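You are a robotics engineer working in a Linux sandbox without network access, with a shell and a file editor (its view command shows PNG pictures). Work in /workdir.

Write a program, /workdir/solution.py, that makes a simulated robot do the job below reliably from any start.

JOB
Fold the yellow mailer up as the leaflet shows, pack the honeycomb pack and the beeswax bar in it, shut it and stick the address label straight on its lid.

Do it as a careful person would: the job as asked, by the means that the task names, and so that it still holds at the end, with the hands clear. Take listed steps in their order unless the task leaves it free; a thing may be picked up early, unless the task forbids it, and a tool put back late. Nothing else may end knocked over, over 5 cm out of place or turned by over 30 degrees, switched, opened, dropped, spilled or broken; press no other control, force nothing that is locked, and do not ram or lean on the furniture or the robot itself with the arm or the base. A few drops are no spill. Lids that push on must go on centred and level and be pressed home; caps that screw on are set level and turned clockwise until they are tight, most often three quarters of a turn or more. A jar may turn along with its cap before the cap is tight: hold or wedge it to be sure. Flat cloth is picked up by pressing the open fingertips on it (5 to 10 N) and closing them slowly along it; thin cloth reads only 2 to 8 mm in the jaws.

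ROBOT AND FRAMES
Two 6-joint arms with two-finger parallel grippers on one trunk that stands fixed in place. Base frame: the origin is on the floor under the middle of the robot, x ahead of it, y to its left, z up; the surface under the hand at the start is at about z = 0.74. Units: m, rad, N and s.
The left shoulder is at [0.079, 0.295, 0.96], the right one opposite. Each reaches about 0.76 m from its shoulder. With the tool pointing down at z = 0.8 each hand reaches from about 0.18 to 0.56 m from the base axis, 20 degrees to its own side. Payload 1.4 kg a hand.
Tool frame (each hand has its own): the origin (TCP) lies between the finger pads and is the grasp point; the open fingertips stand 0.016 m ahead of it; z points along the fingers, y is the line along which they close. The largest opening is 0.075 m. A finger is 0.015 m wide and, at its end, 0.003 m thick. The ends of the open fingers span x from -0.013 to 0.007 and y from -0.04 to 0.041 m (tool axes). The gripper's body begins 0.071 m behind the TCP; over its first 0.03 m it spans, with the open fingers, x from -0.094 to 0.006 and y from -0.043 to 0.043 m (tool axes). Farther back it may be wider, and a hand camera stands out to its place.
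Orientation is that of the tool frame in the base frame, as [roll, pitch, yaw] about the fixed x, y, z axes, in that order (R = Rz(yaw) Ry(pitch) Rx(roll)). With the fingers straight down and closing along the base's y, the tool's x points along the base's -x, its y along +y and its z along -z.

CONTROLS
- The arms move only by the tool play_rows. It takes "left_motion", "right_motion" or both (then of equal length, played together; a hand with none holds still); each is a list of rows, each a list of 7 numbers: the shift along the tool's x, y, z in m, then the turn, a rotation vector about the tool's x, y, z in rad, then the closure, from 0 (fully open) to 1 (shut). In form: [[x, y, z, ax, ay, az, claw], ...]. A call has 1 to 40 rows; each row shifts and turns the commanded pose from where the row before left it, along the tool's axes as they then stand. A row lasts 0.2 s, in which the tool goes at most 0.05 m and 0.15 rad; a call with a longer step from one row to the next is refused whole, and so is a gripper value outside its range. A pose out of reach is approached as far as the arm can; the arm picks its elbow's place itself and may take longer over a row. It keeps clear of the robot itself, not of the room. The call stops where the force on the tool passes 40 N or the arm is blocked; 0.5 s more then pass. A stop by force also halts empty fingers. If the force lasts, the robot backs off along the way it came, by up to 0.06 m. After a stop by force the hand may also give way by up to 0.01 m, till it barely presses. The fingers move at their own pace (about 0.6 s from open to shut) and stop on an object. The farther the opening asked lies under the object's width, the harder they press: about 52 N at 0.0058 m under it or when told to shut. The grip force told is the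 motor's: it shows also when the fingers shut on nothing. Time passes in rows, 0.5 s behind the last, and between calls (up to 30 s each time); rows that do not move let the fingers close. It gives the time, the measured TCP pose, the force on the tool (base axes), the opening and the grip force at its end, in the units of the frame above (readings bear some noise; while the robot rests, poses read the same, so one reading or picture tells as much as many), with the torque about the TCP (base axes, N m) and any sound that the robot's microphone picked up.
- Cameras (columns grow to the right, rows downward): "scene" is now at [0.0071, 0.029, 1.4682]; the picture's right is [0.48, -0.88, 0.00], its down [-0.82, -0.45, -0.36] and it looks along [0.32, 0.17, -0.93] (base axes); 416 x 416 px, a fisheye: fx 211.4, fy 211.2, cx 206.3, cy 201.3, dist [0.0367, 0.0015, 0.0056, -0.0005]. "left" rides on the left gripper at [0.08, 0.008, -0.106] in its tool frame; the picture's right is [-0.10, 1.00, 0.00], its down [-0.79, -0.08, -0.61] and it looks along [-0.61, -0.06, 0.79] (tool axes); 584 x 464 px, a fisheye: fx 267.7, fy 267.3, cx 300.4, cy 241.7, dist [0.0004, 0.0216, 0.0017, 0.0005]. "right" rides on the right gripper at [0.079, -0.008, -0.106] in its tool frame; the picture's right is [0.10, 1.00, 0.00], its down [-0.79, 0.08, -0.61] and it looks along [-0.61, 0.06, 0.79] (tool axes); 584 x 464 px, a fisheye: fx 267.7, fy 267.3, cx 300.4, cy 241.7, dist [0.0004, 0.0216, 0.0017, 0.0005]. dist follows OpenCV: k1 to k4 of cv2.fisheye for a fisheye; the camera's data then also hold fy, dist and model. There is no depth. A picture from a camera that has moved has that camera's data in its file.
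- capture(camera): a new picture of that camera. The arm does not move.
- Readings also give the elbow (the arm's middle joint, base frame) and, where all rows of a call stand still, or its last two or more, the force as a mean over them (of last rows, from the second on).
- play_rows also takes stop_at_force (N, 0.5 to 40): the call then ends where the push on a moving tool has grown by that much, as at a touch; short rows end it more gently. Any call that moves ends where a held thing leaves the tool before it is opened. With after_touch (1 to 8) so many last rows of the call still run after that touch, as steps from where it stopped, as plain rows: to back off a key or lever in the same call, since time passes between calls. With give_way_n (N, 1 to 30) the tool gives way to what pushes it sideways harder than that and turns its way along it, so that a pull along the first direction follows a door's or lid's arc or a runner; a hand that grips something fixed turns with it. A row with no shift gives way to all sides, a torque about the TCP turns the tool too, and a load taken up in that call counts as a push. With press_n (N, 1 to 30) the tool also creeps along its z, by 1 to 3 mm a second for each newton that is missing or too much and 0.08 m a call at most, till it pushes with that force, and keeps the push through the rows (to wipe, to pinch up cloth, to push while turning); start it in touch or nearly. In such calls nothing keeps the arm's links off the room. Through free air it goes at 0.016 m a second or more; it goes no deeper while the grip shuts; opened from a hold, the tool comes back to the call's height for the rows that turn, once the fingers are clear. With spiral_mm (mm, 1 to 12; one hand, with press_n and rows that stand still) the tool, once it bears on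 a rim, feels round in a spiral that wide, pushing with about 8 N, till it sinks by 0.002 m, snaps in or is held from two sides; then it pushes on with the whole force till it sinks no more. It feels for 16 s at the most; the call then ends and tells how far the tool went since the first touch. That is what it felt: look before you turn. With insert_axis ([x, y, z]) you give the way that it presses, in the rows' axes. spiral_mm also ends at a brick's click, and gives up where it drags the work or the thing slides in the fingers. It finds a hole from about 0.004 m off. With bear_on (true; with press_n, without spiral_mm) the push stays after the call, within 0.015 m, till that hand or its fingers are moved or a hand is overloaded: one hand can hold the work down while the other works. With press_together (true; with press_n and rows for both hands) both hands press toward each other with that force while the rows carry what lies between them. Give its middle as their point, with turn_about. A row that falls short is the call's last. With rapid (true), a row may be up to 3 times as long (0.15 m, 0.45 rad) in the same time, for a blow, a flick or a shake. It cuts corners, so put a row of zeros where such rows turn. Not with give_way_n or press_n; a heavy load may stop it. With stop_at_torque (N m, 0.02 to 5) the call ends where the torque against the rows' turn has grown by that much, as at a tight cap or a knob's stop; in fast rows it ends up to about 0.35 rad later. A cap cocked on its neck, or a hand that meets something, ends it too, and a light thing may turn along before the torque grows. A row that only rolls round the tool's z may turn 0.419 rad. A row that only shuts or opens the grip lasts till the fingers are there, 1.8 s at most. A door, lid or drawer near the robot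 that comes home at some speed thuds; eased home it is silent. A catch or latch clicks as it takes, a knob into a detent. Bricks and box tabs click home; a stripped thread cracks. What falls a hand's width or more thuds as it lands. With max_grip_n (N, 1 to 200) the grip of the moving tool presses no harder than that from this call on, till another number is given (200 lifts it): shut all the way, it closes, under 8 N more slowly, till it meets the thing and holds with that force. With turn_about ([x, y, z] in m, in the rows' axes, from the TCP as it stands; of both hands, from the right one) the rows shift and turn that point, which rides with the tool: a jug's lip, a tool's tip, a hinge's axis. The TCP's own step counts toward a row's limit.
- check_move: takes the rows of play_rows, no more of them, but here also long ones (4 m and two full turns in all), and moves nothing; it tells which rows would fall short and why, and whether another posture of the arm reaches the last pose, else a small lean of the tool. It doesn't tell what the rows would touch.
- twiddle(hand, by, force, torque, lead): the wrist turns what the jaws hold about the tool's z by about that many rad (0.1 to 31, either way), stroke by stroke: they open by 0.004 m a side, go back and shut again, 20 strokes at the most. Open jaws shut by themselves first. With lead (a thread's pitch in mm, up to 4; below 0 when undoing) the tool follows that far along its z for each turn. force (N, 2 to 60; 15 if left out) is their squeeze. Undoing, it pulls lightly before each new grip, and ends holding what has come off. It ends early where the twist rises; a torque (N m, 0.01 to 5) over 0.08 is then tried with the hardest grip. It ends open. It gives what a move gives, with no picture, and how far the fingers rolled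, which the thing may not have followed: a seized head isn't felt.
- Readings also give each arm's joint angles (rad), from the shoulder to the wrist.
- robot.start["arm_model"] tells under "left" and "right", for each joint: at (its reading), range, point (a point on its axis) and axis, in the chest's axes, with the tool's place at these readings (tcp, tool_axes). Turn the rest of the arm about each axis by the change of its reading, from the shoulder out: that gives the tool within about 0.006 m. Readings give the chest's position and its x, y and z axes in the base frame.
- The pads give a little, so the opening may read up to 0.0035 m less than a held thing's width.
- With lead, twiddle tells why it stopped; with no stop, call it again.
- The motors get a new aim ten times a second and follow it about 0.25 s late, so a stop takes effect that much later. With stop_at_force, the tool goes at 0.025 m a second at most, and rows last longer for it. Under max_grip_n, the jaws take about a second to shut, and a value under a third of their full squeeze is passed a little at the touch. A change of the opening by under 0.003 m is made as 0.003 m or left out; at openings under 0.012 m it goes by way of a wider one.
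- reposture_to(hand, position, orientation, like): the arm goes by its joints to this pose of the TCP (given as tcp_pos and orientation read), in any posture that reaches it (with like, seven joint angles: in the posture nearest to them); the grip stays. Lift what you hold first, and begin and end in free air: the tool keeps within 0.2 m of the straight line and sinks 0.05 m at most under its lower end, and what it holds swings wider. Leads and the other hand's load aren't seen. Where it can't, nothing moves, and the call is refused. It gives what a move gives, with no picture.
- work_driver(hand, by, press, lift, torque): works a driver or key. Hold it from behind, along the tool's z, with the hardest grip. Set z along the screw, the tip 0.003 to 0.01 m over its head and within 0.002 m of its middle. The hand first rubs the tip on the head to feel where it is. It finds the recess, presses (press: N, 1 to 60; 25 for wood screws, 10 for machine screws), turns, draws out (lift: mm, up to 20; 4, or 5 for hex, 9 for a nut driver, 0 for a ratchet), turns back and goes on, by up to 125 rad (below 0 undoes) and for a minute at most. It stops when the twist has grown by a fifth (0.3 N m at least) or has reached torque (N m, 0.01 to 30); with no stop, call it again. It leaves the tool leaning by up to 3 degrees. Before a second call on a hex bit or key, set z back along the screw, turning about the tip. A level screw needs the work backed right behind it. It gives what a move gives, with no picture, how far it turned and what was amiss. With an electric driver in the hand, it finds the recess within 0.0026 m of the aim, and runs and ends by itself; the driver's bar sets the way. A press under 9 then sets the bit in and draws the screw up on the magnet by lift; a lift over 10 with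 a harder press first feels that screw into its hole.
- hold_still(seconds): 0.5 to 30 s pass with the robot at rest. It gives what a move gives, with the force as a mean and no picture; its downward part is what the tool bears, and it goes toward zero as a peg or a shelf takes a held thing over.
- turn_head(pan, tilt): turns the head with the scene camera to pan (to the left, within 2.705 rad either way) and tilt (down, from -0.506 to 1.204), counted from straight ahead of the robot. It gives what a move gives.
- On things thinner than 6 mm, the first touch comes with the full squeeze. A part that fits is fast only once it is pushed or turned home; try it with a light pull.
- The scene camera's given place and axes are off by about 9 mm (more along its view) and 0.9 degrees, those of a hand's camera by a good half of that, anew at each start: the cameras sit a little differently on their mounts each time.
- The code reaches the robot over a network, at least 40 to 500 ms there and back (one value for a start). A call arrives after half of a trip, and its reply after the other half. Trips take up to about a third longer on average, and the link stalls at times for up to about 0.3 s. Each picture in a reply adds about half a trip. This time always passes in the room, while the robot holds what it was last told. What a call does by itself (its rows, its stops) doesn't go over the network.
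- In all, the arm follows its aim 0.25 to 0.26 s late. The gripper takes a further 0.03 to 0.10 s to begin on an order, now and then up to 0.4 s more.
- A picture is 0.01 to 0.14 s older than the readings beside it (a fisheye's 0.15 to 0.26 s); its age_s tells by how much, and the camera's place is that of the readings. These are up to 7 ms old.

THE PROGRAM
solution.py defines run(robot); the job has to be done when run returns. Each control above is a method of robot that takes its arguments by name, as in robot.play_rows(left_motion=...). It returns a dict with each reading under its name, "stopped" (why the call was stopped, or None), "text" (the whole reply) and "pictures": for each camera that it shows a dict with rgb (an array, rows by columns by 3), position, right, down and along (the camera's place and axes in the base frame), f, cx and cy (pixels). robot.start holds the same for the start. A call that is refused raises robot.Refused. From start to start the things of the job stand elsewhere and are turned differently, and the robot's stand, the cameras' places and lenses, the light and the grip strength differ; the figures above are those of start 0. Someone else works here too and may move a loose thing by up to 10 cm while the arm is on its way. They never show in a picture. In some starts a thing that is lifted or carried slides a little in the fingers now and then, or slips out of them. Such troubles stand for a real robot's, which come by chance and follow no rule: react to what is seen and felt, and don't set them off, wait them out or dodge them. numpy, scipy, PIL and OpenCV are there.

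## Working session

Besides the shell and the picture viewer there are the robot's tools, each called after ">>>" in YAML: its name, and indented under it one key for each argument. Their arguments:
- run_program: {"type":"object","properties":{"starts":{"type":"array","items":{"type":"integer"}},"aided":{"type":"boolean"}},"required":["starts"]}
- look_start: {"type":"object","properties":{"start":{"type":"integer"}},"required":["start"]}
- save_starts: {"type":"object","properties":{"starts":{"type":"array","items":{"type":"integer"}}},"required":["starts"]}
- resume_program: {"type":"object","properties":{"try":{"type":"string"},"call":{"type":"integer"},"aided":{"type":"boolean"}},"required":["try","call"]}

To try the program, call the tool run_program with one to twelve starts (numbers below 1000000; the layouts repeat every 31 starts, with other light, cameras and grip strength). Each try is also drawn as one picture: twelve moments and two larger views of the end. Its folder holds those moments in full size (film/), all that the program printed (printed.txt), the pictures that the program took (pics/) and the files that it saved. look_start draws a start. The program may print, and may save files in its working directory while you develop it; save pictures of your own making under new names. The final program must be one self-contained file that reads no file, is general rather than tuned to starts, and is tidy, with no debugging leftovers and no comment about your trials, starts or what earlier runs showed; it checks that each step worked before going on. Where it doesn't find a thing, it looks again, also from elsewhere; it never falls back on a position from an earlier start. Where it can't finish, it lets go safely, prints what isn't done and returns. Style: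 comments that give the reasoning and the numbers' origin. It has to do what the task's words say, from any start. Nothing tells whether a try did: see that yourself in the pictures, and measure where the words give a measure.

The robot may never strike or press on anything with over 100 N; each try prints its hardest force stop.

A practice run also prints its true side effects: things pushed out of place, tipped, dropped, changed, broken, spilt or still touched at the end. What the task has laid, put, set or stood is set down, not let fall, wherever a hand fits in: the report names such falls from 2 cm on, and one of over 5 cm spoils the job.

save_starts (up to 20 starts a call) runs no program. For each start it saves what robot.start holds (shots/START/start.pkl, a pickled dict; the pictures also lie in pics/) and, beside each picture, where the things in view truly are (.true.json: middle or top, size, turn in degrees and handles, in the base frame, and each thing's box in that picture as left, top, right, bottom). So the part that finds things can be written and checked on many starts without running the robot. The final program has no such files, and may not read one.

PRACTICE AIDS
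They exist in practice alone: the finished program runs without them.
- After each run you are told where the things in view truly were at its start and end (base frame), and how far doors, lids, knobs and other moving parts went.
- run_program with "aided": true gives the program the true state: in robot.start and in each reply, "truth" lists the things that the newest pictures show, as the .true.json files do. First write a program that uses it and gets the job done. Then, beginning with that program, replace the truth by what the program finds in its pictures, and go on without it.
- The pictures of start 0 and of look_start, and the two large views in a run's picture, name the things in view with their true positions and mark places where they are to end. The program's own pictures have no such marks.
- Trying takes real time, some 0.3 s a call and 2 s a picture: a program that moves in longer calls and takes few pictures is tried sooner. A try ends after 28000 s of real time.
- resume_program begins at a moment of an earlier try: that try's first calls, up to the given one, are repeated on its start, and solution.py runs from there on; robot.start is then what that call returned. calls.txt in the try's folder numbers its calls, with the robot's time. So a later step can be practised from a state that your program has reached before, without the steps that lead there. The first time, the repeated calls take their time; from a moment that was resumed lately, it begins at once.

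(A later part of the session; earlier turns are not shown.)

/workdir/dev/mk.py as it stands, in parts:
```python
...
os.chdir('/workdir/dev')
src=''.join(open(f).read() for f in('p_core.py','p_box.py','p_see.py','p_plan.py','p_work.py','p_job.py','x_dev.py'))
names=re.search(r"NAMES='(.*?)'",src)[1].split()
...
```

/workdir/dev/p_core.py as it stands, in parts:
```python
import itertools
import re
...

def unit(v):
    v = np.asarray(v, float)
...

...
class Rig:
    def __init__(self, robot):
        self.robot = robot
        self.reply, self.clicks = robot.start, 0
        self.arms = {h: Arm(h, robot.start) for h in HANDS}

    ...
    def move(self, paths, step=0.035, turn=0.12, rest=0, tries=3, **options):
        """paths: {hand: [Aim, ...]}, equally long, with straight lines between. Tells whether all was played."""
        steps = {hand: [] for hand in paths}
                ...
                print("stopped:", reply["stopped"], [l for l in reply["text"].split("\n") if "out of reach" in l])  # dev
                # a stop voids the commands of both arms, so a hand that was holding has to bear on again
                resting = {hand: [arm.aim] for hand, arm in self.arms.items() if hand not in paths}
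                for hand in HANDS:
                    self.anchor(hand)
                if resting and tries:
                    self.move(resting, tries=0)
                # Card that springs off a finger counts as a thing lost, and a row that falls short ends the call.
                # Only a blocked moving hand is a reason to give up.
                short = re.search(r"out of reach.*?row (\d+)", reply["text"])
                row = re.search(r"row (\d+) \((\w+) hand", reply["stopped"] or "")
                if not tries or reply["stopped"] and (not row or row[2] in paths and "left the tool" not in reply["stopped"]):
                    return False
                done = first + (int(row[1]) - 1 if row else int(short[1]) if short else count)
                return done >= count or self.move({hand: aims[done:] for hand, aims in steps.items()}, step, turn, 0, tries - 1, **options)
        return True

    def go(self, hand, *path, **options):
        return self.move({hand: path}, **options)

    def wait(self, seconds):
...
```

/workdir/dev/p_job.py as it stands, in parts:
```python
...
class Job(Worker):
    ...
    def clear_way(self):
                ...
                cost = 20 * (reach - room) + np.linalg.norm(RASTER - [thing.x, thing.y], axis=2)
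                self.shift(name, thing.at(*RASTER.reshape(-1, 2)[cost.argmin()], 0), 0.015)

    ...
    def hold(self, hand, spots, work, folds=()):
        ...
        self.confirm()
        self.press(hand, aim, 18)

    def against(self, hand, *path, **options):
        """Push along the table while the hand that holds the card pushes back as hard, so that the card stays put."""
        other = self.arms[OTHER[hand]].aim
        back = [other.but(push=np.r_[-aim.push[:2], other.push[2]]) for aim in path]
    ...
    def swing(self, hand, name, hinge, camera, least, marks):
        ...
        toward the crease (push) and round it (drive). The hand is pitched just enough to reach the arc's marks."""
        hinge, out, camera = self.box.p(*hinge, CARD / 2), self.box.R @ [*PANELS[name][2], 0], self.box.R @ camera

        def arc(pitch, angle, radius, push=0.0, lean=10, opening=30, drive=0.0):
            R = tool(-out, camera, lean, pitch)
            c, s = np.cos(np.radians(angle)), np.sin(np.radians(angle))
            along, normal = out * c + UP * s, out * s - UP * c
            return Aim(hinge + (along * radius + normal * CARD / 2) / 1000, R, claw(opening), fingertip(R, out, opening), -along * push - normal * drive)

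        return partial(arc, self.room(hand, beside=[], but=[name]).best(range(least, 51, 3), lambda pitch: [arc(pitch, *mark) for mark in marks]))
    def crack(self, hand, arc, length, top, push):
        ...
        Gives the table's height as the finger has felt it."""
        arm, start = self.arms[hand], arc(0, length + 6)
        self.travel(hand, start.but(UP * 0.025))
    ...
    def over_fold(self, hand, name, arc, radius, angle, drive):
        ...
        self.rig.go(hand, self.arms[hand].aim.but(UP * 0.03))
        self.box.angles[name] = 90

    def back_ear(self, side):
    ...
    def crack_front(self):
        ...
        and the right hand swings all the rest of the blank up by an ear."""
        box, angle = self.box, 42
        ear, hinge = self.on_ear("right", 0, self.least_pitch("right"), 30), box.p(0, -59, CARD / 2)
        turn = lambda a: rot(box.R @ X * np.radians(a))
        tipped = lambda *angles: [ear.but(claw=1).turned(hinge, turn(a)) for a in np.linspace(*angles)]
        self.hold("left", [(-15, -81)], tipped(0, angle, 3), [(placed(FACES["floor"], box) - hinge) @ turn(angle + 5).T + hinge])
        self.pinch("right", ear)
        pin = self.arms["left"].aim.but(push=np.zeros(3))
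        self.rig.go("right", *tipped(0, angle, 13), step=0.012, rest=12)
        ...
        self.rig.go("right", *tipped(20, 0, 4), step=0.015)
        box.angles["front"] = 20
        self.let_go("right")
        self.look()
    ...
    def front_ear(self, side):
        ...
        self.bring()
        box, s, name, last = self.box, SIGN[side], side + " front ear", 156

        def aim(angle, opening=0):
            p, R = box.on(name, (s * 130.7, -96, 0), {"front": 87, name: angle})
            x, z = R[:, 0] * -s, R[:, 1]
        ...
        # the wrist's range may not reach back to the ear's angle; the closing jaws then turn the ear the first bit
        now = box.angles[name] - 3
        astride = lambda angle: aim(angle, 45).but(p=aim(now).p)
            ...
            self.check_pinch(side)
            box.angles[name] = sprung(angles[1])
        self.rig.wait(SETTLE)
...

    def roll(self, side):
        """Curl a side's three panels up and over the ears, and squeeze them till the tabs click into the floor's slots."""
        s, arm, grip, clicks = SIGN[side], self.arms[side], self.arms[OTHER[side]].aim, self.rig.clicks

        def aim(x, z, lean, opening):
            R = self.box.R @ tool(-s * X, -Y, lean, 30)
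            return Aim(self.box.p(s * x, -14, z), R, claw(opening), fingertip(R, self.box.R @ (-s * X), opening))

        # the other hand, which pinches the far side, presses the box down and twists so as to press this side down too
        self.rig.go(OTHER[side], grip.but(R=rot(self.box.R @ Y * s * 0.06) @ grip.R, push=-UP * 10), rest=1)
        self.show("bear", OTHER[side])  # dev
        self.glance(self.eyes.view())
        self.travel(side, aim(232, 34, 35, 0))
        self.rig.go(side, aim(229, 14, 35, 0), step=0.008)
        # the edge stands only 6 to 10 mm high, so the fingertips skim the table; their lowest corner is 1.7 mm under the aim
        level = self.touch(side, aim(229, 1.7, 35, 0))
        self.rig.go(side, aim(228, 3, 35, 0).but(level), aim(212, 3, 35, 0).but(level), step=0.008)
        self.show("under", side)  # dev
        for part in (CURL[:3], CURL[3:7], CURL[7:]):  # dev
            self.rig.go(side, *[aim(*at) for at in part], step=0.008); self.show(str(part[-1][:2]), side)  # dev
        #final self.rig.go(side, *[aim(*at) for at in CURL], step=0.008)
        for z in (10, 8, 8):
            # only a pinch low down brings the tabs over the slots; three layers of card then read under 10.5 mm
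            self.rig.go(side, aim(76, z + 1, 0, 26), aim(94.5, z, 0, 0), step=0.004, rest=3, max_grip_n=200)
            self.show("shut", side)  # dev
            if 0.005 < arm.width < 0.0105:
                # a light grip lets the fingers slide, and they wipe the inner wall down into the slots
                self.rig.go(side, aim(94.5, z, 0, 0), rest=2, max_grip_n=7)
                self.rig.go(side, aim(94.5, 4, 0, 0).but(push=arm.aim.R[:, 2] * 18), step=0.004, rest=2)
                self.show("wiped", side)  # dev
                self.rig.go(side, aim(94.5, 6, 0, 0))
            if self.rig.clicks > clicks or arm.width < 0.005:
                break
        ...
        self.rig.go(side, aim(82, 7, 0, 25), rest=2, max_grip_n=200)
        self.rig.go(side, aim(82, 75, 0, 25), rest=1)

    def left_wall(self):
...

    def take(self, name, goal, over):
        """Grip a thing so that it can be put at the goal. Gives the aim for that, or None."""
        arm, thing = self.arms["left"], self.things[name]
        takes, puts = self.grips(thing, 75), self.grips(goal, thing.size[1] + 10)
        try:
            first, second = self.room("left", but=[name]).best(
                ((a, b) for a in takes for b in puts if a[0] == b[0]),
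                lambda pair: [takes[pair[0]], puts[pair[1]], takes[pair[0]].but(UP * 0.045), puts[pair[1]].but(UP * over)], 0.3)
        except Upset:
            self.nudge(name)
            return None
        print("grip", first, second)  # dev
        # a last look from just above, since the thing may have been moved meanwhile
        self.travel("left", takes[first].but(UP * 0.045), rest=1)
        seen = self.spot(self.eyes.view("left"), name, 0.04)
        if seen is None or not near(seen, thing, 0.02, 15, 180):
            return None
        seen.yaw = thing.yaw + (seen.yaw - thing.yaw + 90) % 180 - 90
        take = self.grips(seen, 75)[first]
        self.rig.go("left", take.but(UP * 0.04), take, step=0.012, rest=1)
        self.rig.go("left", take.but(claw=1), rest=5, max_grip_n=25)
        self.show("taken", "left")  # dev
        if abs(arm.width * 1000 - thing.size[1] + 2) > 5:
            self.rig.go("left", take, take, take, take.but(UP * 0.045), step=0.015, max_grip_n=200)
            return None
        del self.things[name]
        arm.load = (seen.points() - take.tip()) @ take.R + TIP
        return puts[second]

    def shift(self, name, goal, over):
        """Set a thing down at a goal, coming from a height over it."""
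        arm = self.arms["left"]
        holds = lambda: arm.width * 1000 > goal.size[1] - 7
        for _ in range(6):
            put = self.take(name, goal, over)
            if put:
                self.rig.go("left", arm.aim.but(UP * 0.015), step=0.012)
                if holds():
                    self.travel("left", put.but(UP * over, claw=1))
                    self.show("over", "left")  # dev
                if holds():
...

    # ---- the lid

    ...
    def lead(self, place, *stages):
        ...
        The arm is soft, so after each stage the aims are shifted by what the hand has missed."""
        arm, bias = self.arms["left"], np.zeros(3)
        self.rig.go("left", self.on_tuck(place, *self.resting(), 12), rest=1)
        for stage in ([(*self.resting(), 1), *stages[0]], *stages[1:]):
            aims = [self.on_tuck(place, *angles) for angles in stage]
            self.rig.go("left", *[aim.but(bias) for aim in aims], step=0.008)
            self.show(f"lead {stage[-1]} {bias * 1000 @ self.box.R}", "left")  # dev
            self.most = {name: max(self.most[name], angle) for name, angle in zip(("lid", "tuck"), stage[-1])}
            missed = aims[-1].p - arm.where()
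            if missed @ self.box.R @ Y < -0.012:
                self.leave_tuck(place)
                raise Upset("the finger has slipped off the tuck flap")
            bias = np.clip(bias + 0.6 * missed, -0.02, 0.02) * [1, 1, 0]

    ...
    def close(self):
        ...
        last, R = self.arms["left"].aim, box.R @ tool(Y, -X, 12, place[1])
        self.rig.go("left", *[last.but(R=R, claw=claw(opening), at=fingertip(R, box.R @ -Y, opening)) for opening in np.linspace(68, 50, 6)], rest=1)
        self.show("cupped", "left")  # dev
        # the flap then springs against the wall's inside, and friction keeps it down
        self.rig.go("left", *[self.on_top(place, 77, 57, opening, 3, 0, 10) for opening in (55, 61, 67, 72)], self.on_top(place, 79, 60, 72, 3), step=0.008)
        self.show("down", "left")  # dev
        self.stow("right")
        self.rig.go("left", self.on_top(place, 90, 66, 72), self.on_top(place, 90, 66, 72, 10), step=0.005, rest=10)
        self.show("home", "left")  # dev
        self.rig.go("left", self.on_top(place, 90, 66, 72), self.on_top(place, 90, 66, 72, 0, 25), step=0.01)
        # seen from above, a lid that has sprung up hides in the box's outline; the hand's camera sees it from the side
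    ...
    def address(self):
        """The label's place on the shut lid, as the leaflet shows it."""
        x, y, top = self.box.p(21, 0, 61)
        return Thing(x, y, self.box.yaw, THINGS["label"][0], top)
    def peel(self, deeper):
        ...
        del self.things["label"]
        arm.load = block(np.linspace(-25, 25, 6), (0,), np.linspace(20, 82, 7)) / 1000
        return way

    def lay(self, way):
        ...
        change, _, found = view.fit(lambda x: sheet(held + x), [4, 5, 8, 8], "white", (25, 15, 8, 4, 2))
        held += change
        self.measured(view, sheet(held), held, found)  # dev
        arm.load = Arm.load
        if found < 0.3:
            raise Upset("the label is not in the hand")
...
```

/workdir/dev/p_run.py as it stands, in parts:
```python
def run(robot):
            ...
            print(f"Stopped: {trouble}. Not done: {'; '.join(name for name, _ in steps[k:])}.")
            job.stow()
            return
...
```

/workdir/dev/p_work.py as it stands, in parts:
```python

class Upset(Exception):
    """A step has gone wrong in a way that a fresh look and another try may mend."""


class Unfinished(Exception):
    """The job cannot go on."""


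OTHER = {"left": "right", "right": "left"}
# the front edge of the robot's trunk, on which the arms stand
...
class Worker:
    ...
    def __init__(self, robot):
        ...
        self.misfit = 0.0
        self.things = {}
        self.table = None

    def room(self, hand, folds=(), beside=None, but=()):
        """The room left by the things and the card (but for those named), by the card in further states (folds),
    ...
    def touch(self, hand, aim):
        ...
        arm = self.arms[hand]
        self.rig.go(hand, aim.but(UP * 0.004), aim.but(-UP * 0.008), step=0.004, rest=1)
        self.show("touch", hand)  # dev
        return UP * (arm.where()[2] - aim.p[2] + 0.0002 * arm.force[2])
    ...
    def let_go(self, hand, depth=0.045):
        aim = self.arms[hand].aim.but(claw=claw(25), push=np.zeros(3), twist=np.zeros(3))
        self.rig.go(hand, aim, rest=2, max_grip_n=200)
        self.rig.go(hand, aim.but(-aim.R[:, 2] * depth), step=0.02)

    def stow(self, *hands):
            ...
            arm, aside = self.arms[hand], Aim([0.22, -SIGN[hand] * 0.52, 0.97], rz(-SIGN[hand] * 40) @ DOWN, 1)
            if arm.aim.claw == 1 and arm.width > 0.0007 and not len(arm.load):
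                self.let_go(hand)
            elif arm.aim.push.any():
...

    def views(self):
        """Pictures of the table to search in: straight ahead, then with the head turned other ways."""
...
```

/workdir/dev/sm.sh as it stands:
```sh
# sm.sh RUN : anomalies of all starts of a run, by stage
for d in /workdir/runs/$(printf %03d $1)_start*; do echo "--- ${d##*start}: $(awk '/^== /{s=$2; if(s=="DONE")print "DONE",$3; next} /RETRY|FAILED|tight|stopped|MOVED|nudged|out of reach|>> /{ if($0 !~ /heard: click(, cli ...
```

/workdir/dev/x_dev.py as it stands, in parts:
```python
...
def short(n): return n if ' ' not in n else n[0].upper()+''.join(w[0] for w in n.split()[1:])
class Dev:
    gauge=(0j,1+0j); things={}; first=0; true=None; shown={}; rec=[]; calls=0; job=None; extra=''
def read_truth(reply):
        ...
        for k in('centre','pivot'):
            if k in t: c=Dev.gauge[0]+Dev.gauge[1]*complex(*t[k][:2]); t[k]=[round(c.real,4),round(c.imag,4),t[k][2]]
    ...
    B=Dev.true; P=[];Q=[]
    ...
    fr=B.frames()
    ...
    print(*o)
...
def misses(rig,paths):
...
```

```bash
cd /workdir/dev; mkdir -p old/61; cp p_*.py x_dev.py old/61/; python3 - <<'EOF'
import re
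def sub(f,a,b,n=1):
    s=open(f).read(); assert s.count(a)>=1,(f,a[:60]); assert n==0 or s.count(a)==n,(f,s.count(a),a[:60]); open(f,'w').write(s.replace(a,b))
# --- core
exc='''class Upset(Exception):
    """A step has gone wrong in a way that a fresh look and another try may mend."""


class Unfinished(Exception):
    """The job cannot go on."""


'''
sub('p_work.py',exc,'')
sub('p_core.py','def unit(v):',exc+'def unit(v):')
sub('p_core.py','''        self.reply, self.clicks = robot.start, 0
''','''        self.reply, self.clicks, self.blocked = robot.start, 0, set()
''')
sub('p_core.py','with straight lines between. Tells whether all was played."""','with straight lines between."""')
s=open('p_core.py').read()
a=s.index("                # a stop voids"); b=s.index("    def go(self")
s=s[:a]+'''                # a stop voids the commands of both arms, so a hand that was holding has to bear on again
                resting = {hand: [arm.aim] for hand, arm in self.arms.items() if hand not in paths}
                for hand in HANDS:
                    self.anchor(hand)
                if resting and tries:
                    self.move(resting, tries=0)
                # Card that springs off a finger counts as a thing lost, and a row that falls short ends the call.
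                # Only a blocked moving hand is a reason to give up.
                short = re.search(r"out of reach.*?row (\\d+)", reply["text"])
                row = re.search(r"row (\\d+) \\((\\w+) hand", reply["stopped"] or "")
                if reply["stopped"] and (not row or row[2] in paths and "left the tool" not in reply["stopped"]):
                    self.blocked.update(paths)
                    raise Upset("a hand has met something in its way")
                done = first + (int(row[1]) - 1 if row else int(short[1]) if short else count)
                if tries and done < count:
                    self.move({hand: aims[done:] for hand, aims in steps.items()}, step, turn, 0, tries - 1, **options)
                return

'''+s[b:]
s=s.replace("        return self.move({hand: path}, **options)","        self.move({hand: path}, **options)")
open('p_core.py','w').write(s)
# --- work
sub('p_work.py','''        self.rig.go(hand, aim.but(UP * 0.004), aim.but(-UP * 0.008), step=0.004, rest=1)
''','''        self.rig.go(hand, aim.but(UP * 0.004), aim.but(-UP * 0.004), step=0.004, rest=1)
        # in free air the reading stays within 4 N and the hand within 4 mm of its aim
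        if arm.force[2] < 7 and arm.where()[2] - arm.aim.p[2] < 0.0055:
            self.rig.go(hand, aim.but(-UP * 0.008), rest=1)
''')
sub('p_work.py','''        aim = self.arms[hand].aim.but(claw=claw(25), push=np.zeros(3), twist=np.zeros(3))
''','''        aim = self.arms[hand].aim
        aim = aim.but(claw=min(aim.claw, claw(25)), push=np.zeros(3), twist=np.zeros(3))
        self.rig.blocked.discard(hand)
''')
sub('p_work.py','''            if arm.aim.claw == 1 and arm.width > 0.0007 and not len(arm.load):
''','''            if (hand in self.rig.blocked or arm.aim.claw == 1 and arm.width > 0.0007) and not len(arm.load):
''')
# --- job
sub('p_job.py','''        self.press(hand, aim, 18)

    def against''','''        self.press(hand, aim, 18)
        # a leaning fingertip takes the card along by some millimetres as it comes to bear
        self.glance(self.eyes.view())

    def against''')
sub('p_job.py','''        hinge, out, camera = self.box.p(*hinge, CARD / 2), self.box.R @ [*PANELS[name][2], 0], self.box.R @ camera

        def arc(pitch, angle, radius, push=0.0, lean=10, opening=30, drive=0.0):
            R = tool(-out, camera, lean, pitch)
''','''
        def arc(pitch, angle, radius, push=0.0, lean=10, opening=30, drive=0.0):
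            out = self.box.R @ [*PANELS[name][2], 0]
            R = tool(-out, self.box.R @ camera, lean, pitch)
''')
sub('p_job.py','''            return Aim(hinge + (along * radius + normal * CARD / 2) / 1000, R, claw(opening), fingertip(R, out, opening), -along * push - normal * drive)
''','''            p = self.box.p(*hinge, CARD / 2) + (along * radius + normal * CARD / 2) / 1000
            return Aim(p, R, claw(opening), fingertip(R, out, opening), -along * push - normal * drive)
''')
sub('p_job.py','arm, start = self.arms[hand], arc(0, length + 6)','arm, start = self.arms[hand], arc(0, length + 8)')
# crack_front, front_ear: the box is looked at again once it is held
sub('p_job.py','''        box, angle = self.box, 42
        ear, hinge = self.on_ear("right", 0, self.least_pitch("right"), 30), box.p(0, -59, CARD / 2)
        turn = lambda a: rot(box.R @ X * np.radians(a))
        tipped = lambda *angles: [ear.but(claw=1).turned(hinge, turn(a)) for a in np.linspace(*angles)]
        self.hold("left", [(-15, -81)], tipped(0, angle, 3), [(placed(FACES["floor"], box) - hinge) @ turn(angle + 5).T + hinge])
        self.pinch("right", ear)
''','''        pitch, angle = self.least_pitch("right"), 42
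        hinge, turn = lambda: self.box.p(0, -59, CARD / 2), lambda a: rot(self.box.R @ X * np.radians(a))
        tipped = lambda *angles: [self.on_ear("right", 0, pitch, 0).turned(hinge(), turn(a)) for a in np.linspace(*angles)]
        self.hold("left", [(-15, -81)], tipped(0, angle, 3), [(placed(FACES["floor"], self.box) - hinge()) @ turn(angle + 5).T + hinge()])
        self.pinch("right", self.on_ear("right", 0, pitch, 30))
''')
sub('p_job.py','''        box.angles["front"] = 20
''','''        self.box.angles["front"] = 20
''')
sub('p_job.py','box, s, name, last = self.box, SIGN[side], side + " front ear", 156','s, name, last = SIGN[side], side + " front ear", 156')
sub('p_job.py','p, R = box.on(name, (s * 130.7, -96, 0)','p, R = self.box.on(name, (s * 130.7, -96, 0)')
sub('p_job.py','now = box.angles[name] - 3','now = self.box.angles[name] - 3')
sub('p_job.py','            box.angles[name] = sprung(angles[1])','            self.box.angles[name] = sprung(angles[1])')
sub('p_job.py','''        box.angles[name] = 90
        self.let_go(side, 0.03)''','''        self.box.angles[name] = 90
        self.let_go(side, 0.03)''')
# roll
s=open('p_job.py').read()
a=s.index("    def roll(self, side):"); b=s.index("        for z in (10, 8, 8):")
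s=s[:a]+'''    def roll(self, side):
        """Curl a side's three panels up and over the ears, and squeeze them till the tabs click into the floor's slots."""
        s, arm, holder, clicks = SIGN[side], self.arms[side], self.arms[OTHER[side]], self.rig.clicks
        # the other hand, which pinches the far side, presses the box down and twists so as to press this side down too
        self.rig.go(OTHER[side], holder.aim.but(R=rot(self.box.R @ Y * s * 0.06) @ holder.aim.R, push=-UP * 10), rest=1)
        self.show("bear", OTHER[side])  # dev
        self.glance(self.eyes.view())
        held = holder.where()

        def aim(x, z, lean, opening):
            # the box goes along with the soft hand that holds it; its first 3 mm spring back at once
            drift = (holder.where() - held) * [1, 1, 0]
            drift *= 1.3 * max(1 - 0.003 / (np.linalg.norm(drift) + 1e-9), 0)
            R = self.box.R @ tool(-s * X, -Y, lean, 30)
            return Aim(self.box.p(s * x, -14, z) + drift, R, claw(opening), fingertip(R, self.box.R @ (-s * X), opening))

        if self.box.angles[side + " outer"]:
            # a side that has sprung open again is taken from above
            self.travel(side, aim(125, 100, 40, 50))
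            parts = [[(110, 84, 40, 50), CURL[6]], CURL[7:]]
        else:
            self.travel(side, aim(232, 34, 35, 0))
            self.rig.go(side, aim(229, 14, 35, 0), step=0.008)
            # the edge stands only 6 to 10 mm high, so the fingertips skim the table; their lowest corner is 1.7 mm under the aim
            level = self.touch(side, aim(229, 1.7, 35, 0))
            self.rig.go(side, aim(228, 3, 35, 0).but(level), aim(212, 3, 35, 0).but(level), step=0.008)
            self.show("under", side)  # dev
            parts = [CURL[:3], CURL[3:7], CURL[7:]]
        for part in parts:
            self.rig.go(side, *[aim(*at) for at in part], step=0.008)
            self.show(str(part[-1][:2]), side, OTHER[side])  # dev
'''+s[b:]
open('p_job.py','w').write(s)
sub('p_job.py','''            if 0.005 < arm.width < 0.0105:
''','''            if 0.005 < arm.width < 0.0105 and not self.spoil(side):  # dev
            #final if 0.005 < arm.width < 0.0105:
''')
sub('p_job.py','''        self.rig.go(side, aim(82, 75, 0, 25), rest=1)
''','''        self.rig.go(side, aim(82, 75, 0, 25), rest=1)
''')
# lead / close
sub('p_job.py','''        arm, bias = self.arms["left"], np.zeros(3)
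''','''        arm, back, bias = self.arms["left"], self.box.R @ Y, 0.0
''')
sub('p_job.py','*[aim.but(bias) for aim in aims], step=0.008)','*[aim.but(back * bias) for aim in aims], step=0.008)')
sub('p_job.py','{bias * 1000 @ self.box.R}','{bias * 1000:.0f}')
sub('p_job.py','''            missed = aims[-1].p - arm.where()
            if missed @ self.box.R @ Y < -0.012:
''','''            missed = (aims[-1].p - arm.where()) @ back
            if missed < -0.012:
''')
sub('p_job.py','bias = np.clip(bias + 0.6 * missed, -0.02, 0.02) * [1, 1, 0]','bias = np.clip(bias + 0.6 * missed, -0.02, 0.02)')
sub('p_job.py','np.linspace(68, 50, 6)], rest=1)','np.linspace(68, 55, 5)], rest=1)')
sub('p_job.py','''        self.rig.go("left", *[self.on_top(place, 77, 57, opening, 3, 0, 10) for opening in (55, 61, 67, 72)], self.on_top(place, 79, 60, 72, 3), step=0.008)
''','''        self.rig.go("left", *[self.on_top(place, lid, radius, opening, 4, 0, lean) for lid, radius, opening, lean
                              in ((78, 55, 55, 10), (80, 55, 61, 7), (82, 55, 67, 4), (84, 57, 72, 3))], step=0.008, rest=1)
''')
sub('p_job.py','self.rig.go("left", self.on_top(place, 90, 66, 72), self.on_top(place, 90, 66, 72, 10), step=0.005, rest=10)','self.rig.go("left", self.on_top(place, 90, 60, 72), self.on_top(place, 90, 60, 72, 10), step=0.005, rest=10)')
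sub('p_job.py','self.rig.go("left", self.on_top(place, 90, 66, 72), self.on_top(place, 90, 66, 72, 0, 25), step=0.01)','self.rig.go("left", self.on_top(place, 90, 60, 72), self.on_top(place, 90, 60, 72, 0, 25), step=0.01)')
# label
sub('p_job.py','x, y, top = self.box.p(21, 0, 61)','x, y, top = self.box.p(21, -2, 61)')
sub('p_job.py','''        held += change
''','''        held += change
        # the two hands' places are known to each other only within 6 mm, and the label was taken by its middle
        held[0] -= np.clip(held[0], -6, 6)
''')
sub('x_dev.py',"Job.show=show;","""def spoil(job,side):
    job.spoilt=getattr(job,'spoilt',{}); n=job.spoilt[side]=job.spoilt.get(side,0)+1
    return job.rig.robot.start['time']==0 and SPOIL and n<=3 and round(job.rig.robot.start['left_tcp_pos'][0],4) in SPOIL
SPOIL=[]
Job.spoil=spoil
Job.show=show;""")
EOF
python3 - <<'EOF'
import pickle
for s in range(31):
    d=pickle.load(open(f'/workdir/shots/{s}/start.pkl','rb')); print(s,d['left_tcp_pos'][0],end='; ')
EOF
grep -n "def shift" -A26 /workdir/dev/p_job.py | head -5
```

```text
0 0.3228; 1 0.321; 2 0.2968; 3 0.3417; 4 0.3098; 5 0.2339; 6 0.3321; 7 0.3333; 8 0.3064; 9 0.3117; 10 0.196; 11 0.289; 12 0.2688; 13 0.3131; 14 0.2617; 15 0.3595; 16 0.2939; 17 0.3077; 18 0.1735; 19 0.2882; 20 0.3305; 21 0.318; 22 0.3287; 23 0.3147; 24 0.3156; 25 0.244; 26 0.283; 27 0.3086; 28 0.2774; 29 0.3544; 30 0.3248; 479:    def shift(self, name, goal, over):
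480-        """Set a thing down at a goal, coming from a height over it."""
481-        arm = self.arms["left"]
482-        holds = lambda: arm.width * 1000 > goal.size[1] - 7
483-        for _ in range(6):
```

```bash
cd /workdir/dev; python3 - <<'EOF'
def sub(f,a,b,n=1):
    s=open(f).read(); assert s.count(a)>=1,(f,a[:60]); assert n==0 or s.count(a)==n,(f,s.count(a),a[:60]); open(f,'w').write(s.replace(a,b))
s=open('p_job.py').read()
a=s.index("    def take(self, name"); b=s.index("    # ---- the lid")
s=s[:a]+'''    def take(self, name, goal, over):
        """Grip a thing so that it can be put at the goal. Gives the kind of grip for that."""
        arm, thing = self.arms["left"], self.things[name]
        takes, puts = self.grips(thing, 75), self.grips(goal, thing.size[1] + 10)
        try:
            first, second = self.room("left", but=[name]).best(
                ((a, b) for a in takes for b in puts if a[0] == b[0]),
                lambda pair: [takes[pair[0]], puts[pair[1]], takes[pair[0]].but(UP * 0.045), puts[pair[1]].but(UP * over)], 0.3)
        except Upset:
            self.nudge(name)
            raise
        print("grip", first, second)  # dev
        # a last look from just above, since the thing may have been moved meanwhile
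        self.travel("left", takes[first].but(UP * 0.045), rest=1)
        seen = self.spot(self.eyes.view("left"), name, 0.04)
        if seen is None or not near(seen, thing, 0.02, 15, 180):
            raise Upset(f"the {name} is not where it was")
        seen.yaw = thing.yaw + (seen.yaw - thing.yaw + 90) % 180 - 90
        take = self.grips(seen, 75)[first]
        self.rig.go("left", take.but(UP * 0.04), take, step=0.012, rest=1)
        self.rig.go("left", take.but(claw=1), rest=5, max_grip_n=25)
        self.show("taken", "left")  # dev
        if not 12 < arm.width * 1000 < thing.size[1] + 3:
            self.rig.go("left", take, take, take, take.but(UP * 0.045), step=0.015, max_grip_n=200)
            raise Upset(f"the fingers have missed the {name}")
        arm.load, self.origins["left"] = (seen.points() - take.tip()) @ take.R + TIP, arm.aim
        del self.things[name]
        self.rig.go("left", arm.aim.but(UP * 0.015), step=0.012)
        return second

    def put(self, name, goal, grip, over):
        arm, put = self.arms["left"], self.grips(goal, goal.size[1] + 10)[grip]

        def check():
            self.show("carrying", "left")  # dev
            if arm.width < 0.012:
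                arm.load = Arm.load
                self.rig.go("left", arm.aim.but(UP * 0.04), max_grip_n=200)
                raise Upset(f"the {name} has slipped out of the fingers")

        check()
        self.travel("left", put.but(UP * over, claw=1))
        check()
        self.confirm()
        self.rig.go("left", put.but(UP * 0.012, claw=1), step=0.015)
        self.rig.go("left", put.but(claw=1), step=0.005, rest=1)
        arm.load, self.things[name] = Arm.load, goal
        self.show("down", "left")  # dev
        self.rig.go("left", put, rest=2, max_grip_n=200)
        self.rig.go("left", put.but(UP * max(over, 0.04)), step=0.015)

    def shift(self, name, goal, over):
        """Set a thing down at goal(), coming from a height over it."""
        for _ in range(7):
            try:
                if name in self.things:
                    grip = self.take(name, goal(), over)
                return self.put(name, goal(), grip, over)
            except Upset as upset:
                print("AGAIN", upset)  # dev
                view = self.look()
                if not len(self.arms["left"].load):
                    self.find(name, view)
        raise Unfinished(f"the {name} could not be moved")

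    def pack(self):
        """The goods lie side by side, lengthwise from front to back, clear of where the wings and the tuck flap come down."""
        for name, x in (("bar", 42), ("pack", -30)):
            self.attempt(self.slide)
            self.shift(name, lambda: Thing(*self.box.p(x, 4, 0)[:2], self.box.yaw + 90, THINGS[name][0], TABLE + CARD / 1000), 0.072)
        self.look()

'''+s[b:]
open('p_job.py','w').write(s)
sub('p_job.py','self.shift(name, thing.at(*RASTER.reshape(-1, 2)[cost.argmin()], 0), 0.015)','self.shift(name, partial(thing.at, *RASTER.reshape(-1, 2)[cost.argmin()], 0), 0.015)')
sub('p_job.py','''        arm.load = block(np.linspace(-25, 25, 6), (0,), np.linspace(20, 82, 7)) / 1000
''','''        arm.load, self.origins["right"] = block(np.linspace(-25, 25, 6), (0,), np.linspace(20, 82, 7)) / 1000, aims[12]
''')
sub('p_work.py','''        self.things = {}
''','''        self.things = {}
        # where each hand took up what it carries
        self.origins = {}
''')
sub('p_work.py','''    def views(self):''','''    def give_up(self):
        """Take back what is carried, let go, and get out of the way."""
        for hand, arm in self.arms.items():
            with contextlib.suppress(Upset, self.rig.robot.Refused):
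                if len(arm.load):
                    self.travel(hand, self.origins[hand].but(UP * 0.02))
                    self.rig.go(hand, self.origins[hand], step=0.005, rest=1)
                    arm.load = Arm.load
                    self.rig.go(hand, arm.aim.but(claw=0), arm.aim.but(UP * 0.05, claw=0), step=0.01, max_grip_n=200)
                self.stow(hand)

    def views(self):''')
sub('p_core.py','import itertools','import contextlib\nimport itertools')
sub('p_run.py','job.stow()','job.give_up()')
sub('x_dev.py','SPOIL=[]','SPOIL=[0.3098,0.2617]')
sub('sm.sh','/RETRY|FAILED','/RETRY|AGAIN|FAILED')
sub('x_dev.py',"if o and n!='label' and Dev.job and n in Dev.job.things and np.linalg.norm(np.subtract(o['centre'],t['centre']))>0.004","if o and n!='label' and Dev.job and n in Dev.job.things and np.linalg.norm(np.subtract(o['centre'],t['centre']))>0.012")
sub('x_dev.py',"t[k]=[round(c.real,4),round(c.imag,4),t[k][2]]","t[k]=[round(float(c.real),3+(n4)),round(float(c.imag),3+n4),t[k][2]]")
sub('x_dev.py',"class Dev:","n4=1\nclass Dev:")
sub('x_dev.py',"t['yaw']=round(t['yaw']+np.degrees(np.angle(Dev.gauge[1])),1)","t['yaw']=round(float(t['yaw']+np.degrees(np.angle(Dev.gauge[1]))),1)")
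EOF
cat dry3.py; python3 mk.py find label; time python3 dry3.py 61:25 2>&1 | tail -5 | cut -c1-900
```

```text
"""dry3.py RUN:START [TO]: whole job kinematically, from the survey view of a run; looks are stubbed"""
from stubs import *
S=loadsol();r,st=sys.argv[1].split(':');d=f'/workdir/runs/{int(r):03d}_start{st}';f=fake(S,st)
P=pickle.load(open(d+'/plan.pkl','rb'));view=S.View(P['lens'],P['p'],P['R']);view.source=('scene',None,None)
job=S.Job(S.Spy(f));S.Dev.job=job;S.Eyes.view=lambda s,*a:view;S.Job.calibrate=lambda s,n:None;job.survey();stub(S,f)
for name,(_,g) in list(zip(S.NAMES,job.steps()))[1:]:
    job.tag=name;S.print('==',name);g()
    if sys.argv[2:]==[name]: break
finish(S,job,f)
time 914 calls 338
hands/trunk :100/100 bring:100/72 rbe:41/100 front:38/41 lfe:43/100 lbe:43/100 rfe:29/100 lr:30/68 rr:23/37 pack:100/37 rw:85/100 lw:85/100 tuck:100/59 close:40/100 label:25/24
stations [((0.4), (0.025)), ((0.38), (0.1)), ((0.39), np.flo; == bring; == rbe; == front; == lfe; == lbe; == rfe; tight left 0.64; == lr; == rr; == pack; tight left 0.78; tight left 0.72; == rw; == lw; == tuck; == close; == label; 
real	1m5.529s
user	1m5.297s
sys	0m0.256s
```

>>> run_program:
  starts: [2,11,30,0,4,5,6,9,12,13,14,15]
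  aided: true

```text
start 2: the program ran to its end; ended at 1164 s after 542 calls; force stops 0; side effects: none; picture: runs/062_start2/film.png
truly, at the start (base frame, m): yellow mailer middle [0.474, 0.051, 0.741], turned 158.0 degrees; honeycomb pack middle [0.474, 0.35, 0.753], turned -31.0 degrees; yellow mailer inside top [0.473, 0.048, 0.743], turned 158.0 degrees; beeswax bar middle [0.666, 0.22, 0.75], turned -119.0 degrees; address label middle [0.629, -0.254, 0.815], turned -87.0 degrees; yellow mailer right lid wing middle [0.309, -0.072, 0.741], turned to 0.0 degrees (shut 90.0, open 0.0); yellow mailer right back ear middle [0.33, 0.015, 0.741], turned to 0.0 degrees (shut 90.0, open 0.0); yellow mailer right inner wall middle [0.296, 0.122, 0.741], turned to -0.0 degrees (shut 90.0, open 0.0); yellow mailer right wall top middle [0.326, 0.11, 0.741], turned to -0.0 degrees (shut 90.0, open 0.0); yellow mailer right outer wall middle [0.356, 0.098, 0.741], turned to -0.0 degrees (shut 90.0, open 0.0); yellow mailer right front ear middle [0.394, 0.177, 0.741], turned to -0.0 degrees (shut 90.0, open 0.0); yellow mailer lid middle [0.41, -0.111, 0.741], turned to -0.0 degrees (shut 90.0, open 0.0); yellow mailer tuck flap middle [0.379, -0.188, 0.741], turned to -0.0 degrees (shut 90.0, open 0.0); yellow mailer back wall middle [0.442, -0.031, 0.741], turned to -0.0 degrees (shut 90.0, open 0.0); yellow mailer front wall middle [0.507, 0.133, 0.741], turned to 0.0 degrees (shut 90.0, open 0.0); yellow mailer left lid wing middle [0.51, -0.152, 0.741], turned to 0.0 degrees (shut 90.0, open 0.0)
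truly, at the end (base frame, m): yellow mailer middle [0.415, 0.069, 0.741], turned -91.0 degrees; address label middle [0.417, 0.047, 0.799], turned -91.0 degrees; yellow mailer left wall top middle [0.416, 0.164, 0.8], turned to 82.9 degrees (shut 90.0, open 0.0)
truly, parts that move: yellow mailer right lid wing turns from 90 (shut) to 0 (open) degrees: 0 at the start, 0 to 164.2 on the way, 89 at the end; yellow mailer right back ear turns from 90 (shut) to 0 (open) degrees: 0 at the start, 0 to 154.2 on the way, 89.5 at the end; yellow mailer right inner wall turns from 90 (shut) to 0 (open) degrees: -0 at the start, -0 to 109.2 on the way, 95.7 at the end; yellow mailer right wall top turns from 90 (shut) to 0 (open) degrees: -0 at the start, -0.2 to 98.9 on the way, 83.5 at the end; yellow mailer right outer wall turns from 90 (shut) to 0 (open) degrees: -0 at the start, -0.1 to 90.4 on the way, 89.6 at the end; yellow mailer right front ear turns from 90 (shut) to 0 (open) degrees: -0 at the start, -14.7 to 155.5 on the way, 89.5 at the end; yellow mailer lid turns from 90 (shut) to 0 (open) degrees: -0 at the start, -1.2 to 91.2 on the way, 91.2 at the end; yellow mailer tuck flap turns from 90 (shut) to 0 (open) degrees: -0 at the start, -0 to 120.7 on the way, 88.6 at the end

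start 11: the program ran to its end; ended at 1170 s after 463 calls; force stops 0; side effects: none; picture: runs/062_start11/film.png
truly, at the start (base frame, m): yellow mailer middle [0.444, -0.156, 0.741], turned -121.0 degrees; honeycomb pack middle [0.57, 0.262, 0.753], turned 104.0 degrees; yellow mailer inside top [0.448, -0.158, 0.743], turned -121.0 degrees; beeswax bar middle [0.428, 0.095, 0.75], turned 24.0 degrees; address label middle [0.473, -0.472, 0.815], turned -70.0 degrees; yellow mailer right outer wall middle [0.379, -0.266, 0.741], turned to -0.0 degrees (shut 90.0, open 0.0); yellow mailer right wall top middle [0.362, -0.293, 0.741], turned to 0.0 degrees (shut 90.0, open 0.0); yellow mailer right front ear middle [0.308, -0.216, 0.741], turned to -0.0 degrees (shut 90.0, open 0.0); yellow mailer right inner wall middle [0.346, -0.321, 0.741], turned to 0.0 degrees (shut 90.0, open 0.0); yellow mailer right back ear middle [0.456, -0.305, 0.741], turned to 0.0 degrees (shut 90.0, open 0.0); yellow mailer front wall middle [0.369, -0.111, 0.741], turned to 0.0 degrees (shut 90.0, open 0.0); yellow mailer back wall middle [0.52, -0.201, 0.741], turned to -0.0 degrees (shut 90.0, open 0.0); yellow mailer right lid wing middle [0.539, -0.339, 0.741], turned to 0.0 degrees (shut 90.0, open 0.0); yellow mailer lid middle [0.594, -0.246, 0.741], turned to -0.0 degrees (shut 90.0, open 0.0); label feeder middle [0.513, -0.457, 0.777], turned -70.0 degrees; yellow mailer left outer wall middle [0.509, -0.047, 0.741], turned to -0.0 degrees (shut 90.0, open 0.0)
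truly, at the end (base frame, m): yellow mailer middle [0.431, 0.061, 0.741], turned -94.0 degrees; yellow mailer inside top [0.435, 0.061, 0.743], turned -94.0 degrees; address label middle [0.473, -0.472, 0.815], turned -70.0 degrees; label feeder middle [0.513, -0.457, 0.777], turned -70.0 degrees; suction nozzle middle [0.5, 0.766, 0.765], turned -90.0 degrees
truly, parts that move: yellow mailer right outer wall turns from 90 (shut) to 0 (open) degrees: -0 at the start, -0.1 to 90.5 on the way, 89.5 at the end; yellow mailer right wall top turns from 90 (shut) to 0 (open) degrees: 0 at the start, 0 to 99.3 on the way, 93.1 at the end; yellow mailer right front ear turns from 90 (shut) to 0 (open) degrees: -0 at the start, -12.5 to 154.9 on the way, 89.5 at the end; yellow mailer right inner wall turns from 90 (shut) to 0 (open) degrees: 0 at the start, 0 to 110.5 on the way, 86.2 at the end; yellow mailer right back ear turns from 90 (shut) to 0 (open) degrees: 0 at the start, 0 to 154.8 on the way, 89.5 at the end; yellow mailer front wall turns from 90 (shut) to 0 (open) degrees: 0 at the start, 0 to 140.8 on the way, 89.1 at the end; yellow mailer back wall turns from 90 (shut) to 0 (open) degrees: -0 at the start, -0 to 91.3 on the way, 91.3 at the end; yellow mailer right lid wing turns from 90 (shut) to 0 (open) degrees: 0 at the start, 0 to 166.1 on the way, 97 at the end

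start 30: the program ran to its end; ended at 1123 s after 516 calls; force stops 0; side effects: none; picture: runs/062_start30/film.png
truly, at the start (base frame, m): yellow mailer middle [0.51, -0.099, 0.741], turned 74.0 degrees; honeycomb pack middle [0.412, 0.231, 0.753], turned -180.0 degrees; yellow mailer inside top [0.506, -0.098, 0.743], turned 74.0 degrees; beeswax bar middle [0.576, 0.227, 0.75], turned 54.0 degrees; address label middle [0.464, -0.398, 0.815], turned -104.0 degrees; yellow mailer right lid wing middle [0.371, 0.053, 0.741], turned to 0.0 degrees (shut 90.0, open 0.0); yellow mailer left back ear middle [0.394, -0.192, 0.741], turned to 0.0 degrees (shut 90.0, open 0.0); yellow mailer left lid wing middle [0.311, -0.156, 0.741], turned to 0.0 degrees (shut 90.0, open 0.0); yellow mailer tuck flap middle [0.263, -0.029, 0.741], turned to -0.0 degrees (shut 90.0, open 0.0); yellow mailer lid middle [0.342, -0.052, 0.741], turned to -0.0 degrees (shut 90.0, open 0.0); yellow mailer left wall top middle [0.466, -0.253, 0.741], turned to 0.0 degrees (shut 90.0, open 0.0); yellow mailer left outer wall middle [0.475, -0.222, 0.741], turned to -0.0 degrees (shut 90.0, open 0.0); yellow mailer right back ear middle [0.46, 0.041, 0.741], turned to 0.0 degrees (shut 90.0, open 0.0); yellow mailer left inner wall middle [0.458, -0.284, 0.741], turned to 0.0 degrees (shut 90.0, open 0.0); yellow mailer back wall middle [0.425, -0.075, 0.741], turned to -0.0 degrees (shut 90.0, open 0.0); yellow mailer left front ear middle [0.56, -0.239, 0.741], turned to -0.0 degrees (shut 90.0, open 0.0)
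truly, at the end (base frame, m): yellow mailer middle [0.384, 0.081, 0.741], turned -90.0 degrees; address label middle [0.382, 0.056, 0.799], turned -89.0 degrees; label feeder middle [0.506, -0.409, 0.777], turned -104.0 degrees; yellow mailer left wall top middle [0.383, 0.176, 0.8], turned to 82.0 degrees (shut 90.0, open 0.0); suction nozzle middle [0.45, 0.816, 0.765], turned -90.0 degrees; yellow mailer left outer wall middle [0.383, 0.179, 0.771], turned to 89.6 degrees (shut 90.0, open 0.0); yellow mailer left inner wall middle [0.383, 0.172, 0.772], turned to 97.2 degrees (shut 90.0, open 0.0)
truly, parts that move: yellow mailer right lid wing turns from 90 (shut) to 0 (open) degrees: 0 at the start, 0 to 165.9 on the way, 96.3 at the end; yellow mailer left back ear turns from 90 (shut) to 0 (open) degrees: 0 at the start, 0 to 153.6 on the way, 89.5 at the end; yellow mailer left lid wing turns from 90 (shut) to 0 (open) degrees: 0 at the start, 0 to 166.9 on the way, 96.8 at the end; yellow mailer tuck flap turns from 90 (shut) to 0 (open) degrees: -0 at the start, -0.1 to 122.3 on the way, 89.2 at the end; yellow mailer lid turns from 90 (shut) to 0 (open) degrees: -0 at the start, -0.5 to 91.2 on the way, 91.2 at the end; yellow mailer left wall top turns from 90 (shut) to 0 (open) degrees: 0 at the start, -0.2 to 97.8 on the way, 82 at the end; yellow mailer left outer wall turns from 90 (shut) to 0 (open) degrees: -0 at the start, -0.1 to 90.4 on the way, 89.6 at the end; yellow mailer right back ear turns from 90 (shut) to 0 (open) degrees: 0 at the start, 0 to 154.7 on the way, 89.5 at the end

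start 0: the program ran to its end; ended at 1242 s after 495 calls; force stops 0; side effects: none; picture: runs/062_start0/film.png
truly, at the start (base frame, m): yellow mailer middle [0.403, 0.11, 0.741], turned 177.0 degrees; honeycomb pack middle [0.457, 0.314, 0.753], turned 162.0 degrees; yellow mailer inside top [0.403, 0.106, 0.743], turned 177.0 degrees; beeswax bar middle [0.412, 0.455, 0.75], turned 39.0 degrees; address label middle [0.436, -0.332, 0.815], turned -115.0 degrees; yellow mailer right lid wing middle [0.287, -0.06, 0.741], turned to 0.0 degrees (shut 90.0, open 0.0); yellow mailer right front ear middle [0.286, 0.202, 0.741], turned to -0.0 degrees (shut 90.0, open 0.0); yellow mailer right back ear middle [0.278, 0.029, 0.741], turned to 0.0 degrees (shut 90.0, open 0.0); yellow mailer front wall middle [0.407, 0.198, 0.741], turned to 0.0 degrees (shut 90.0, open 0.0); yellow mailer right outer wall middle [0.276, 0.116, 0.741], turned to -0.0 degrees (shut 90.0, open 0.0); yellow mailer lid middle [0.395, -0.064, 0.741], turned to -0.0 degrees (shut 90.0, open 0.0); yellow mailer right wall top middle [0.244, 0.118, 0.741], turned to -0.0 degrees (shut 90.0, open 0.0); yellow mailer back wall middle [0.399, 0.022, 0.741], turned to -0.0 degrees (shut 90.0, open 0.0); yellow mailer right inner wall middle [0.212, 0.119, 0.741], turned to -0.0 degrees (shut 90.0, open 0.0); yellow mailer tuck flap middle [0.391, -0.147, 0.741], turned to -0.0 degrees (shut 90.0, open 0.0); yellow mailer left front ear middle [0.528, 0.191, 0.741], turned to -0.0 degrees (shut 90.0, open 0.0)
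truly, at the end (base frame, m): yellow mailer middle [0.406, 0.084, 0.741], turned -89.0 degrees; address label middle [0.406, 0.062, 0.799], turned -90.0 degrees; label feeder middle [0.475, -0.351, 0.777], turned -115.0 degrees; yellow mailer left wall top middle [0.404, 0.179, 0.8], turned to 82.8 degrees (shut 90.0, open 0.0); yellow mailer left outer wall middle [0.404, 0.183, 0.771], turned to 89.6 degrees (shut 90.0, open 0.0); yellow mailer left inner wall middle [0.404, 0.176, 0.772], turned to 96.4 degrees (shut 90.0, open 0.0)
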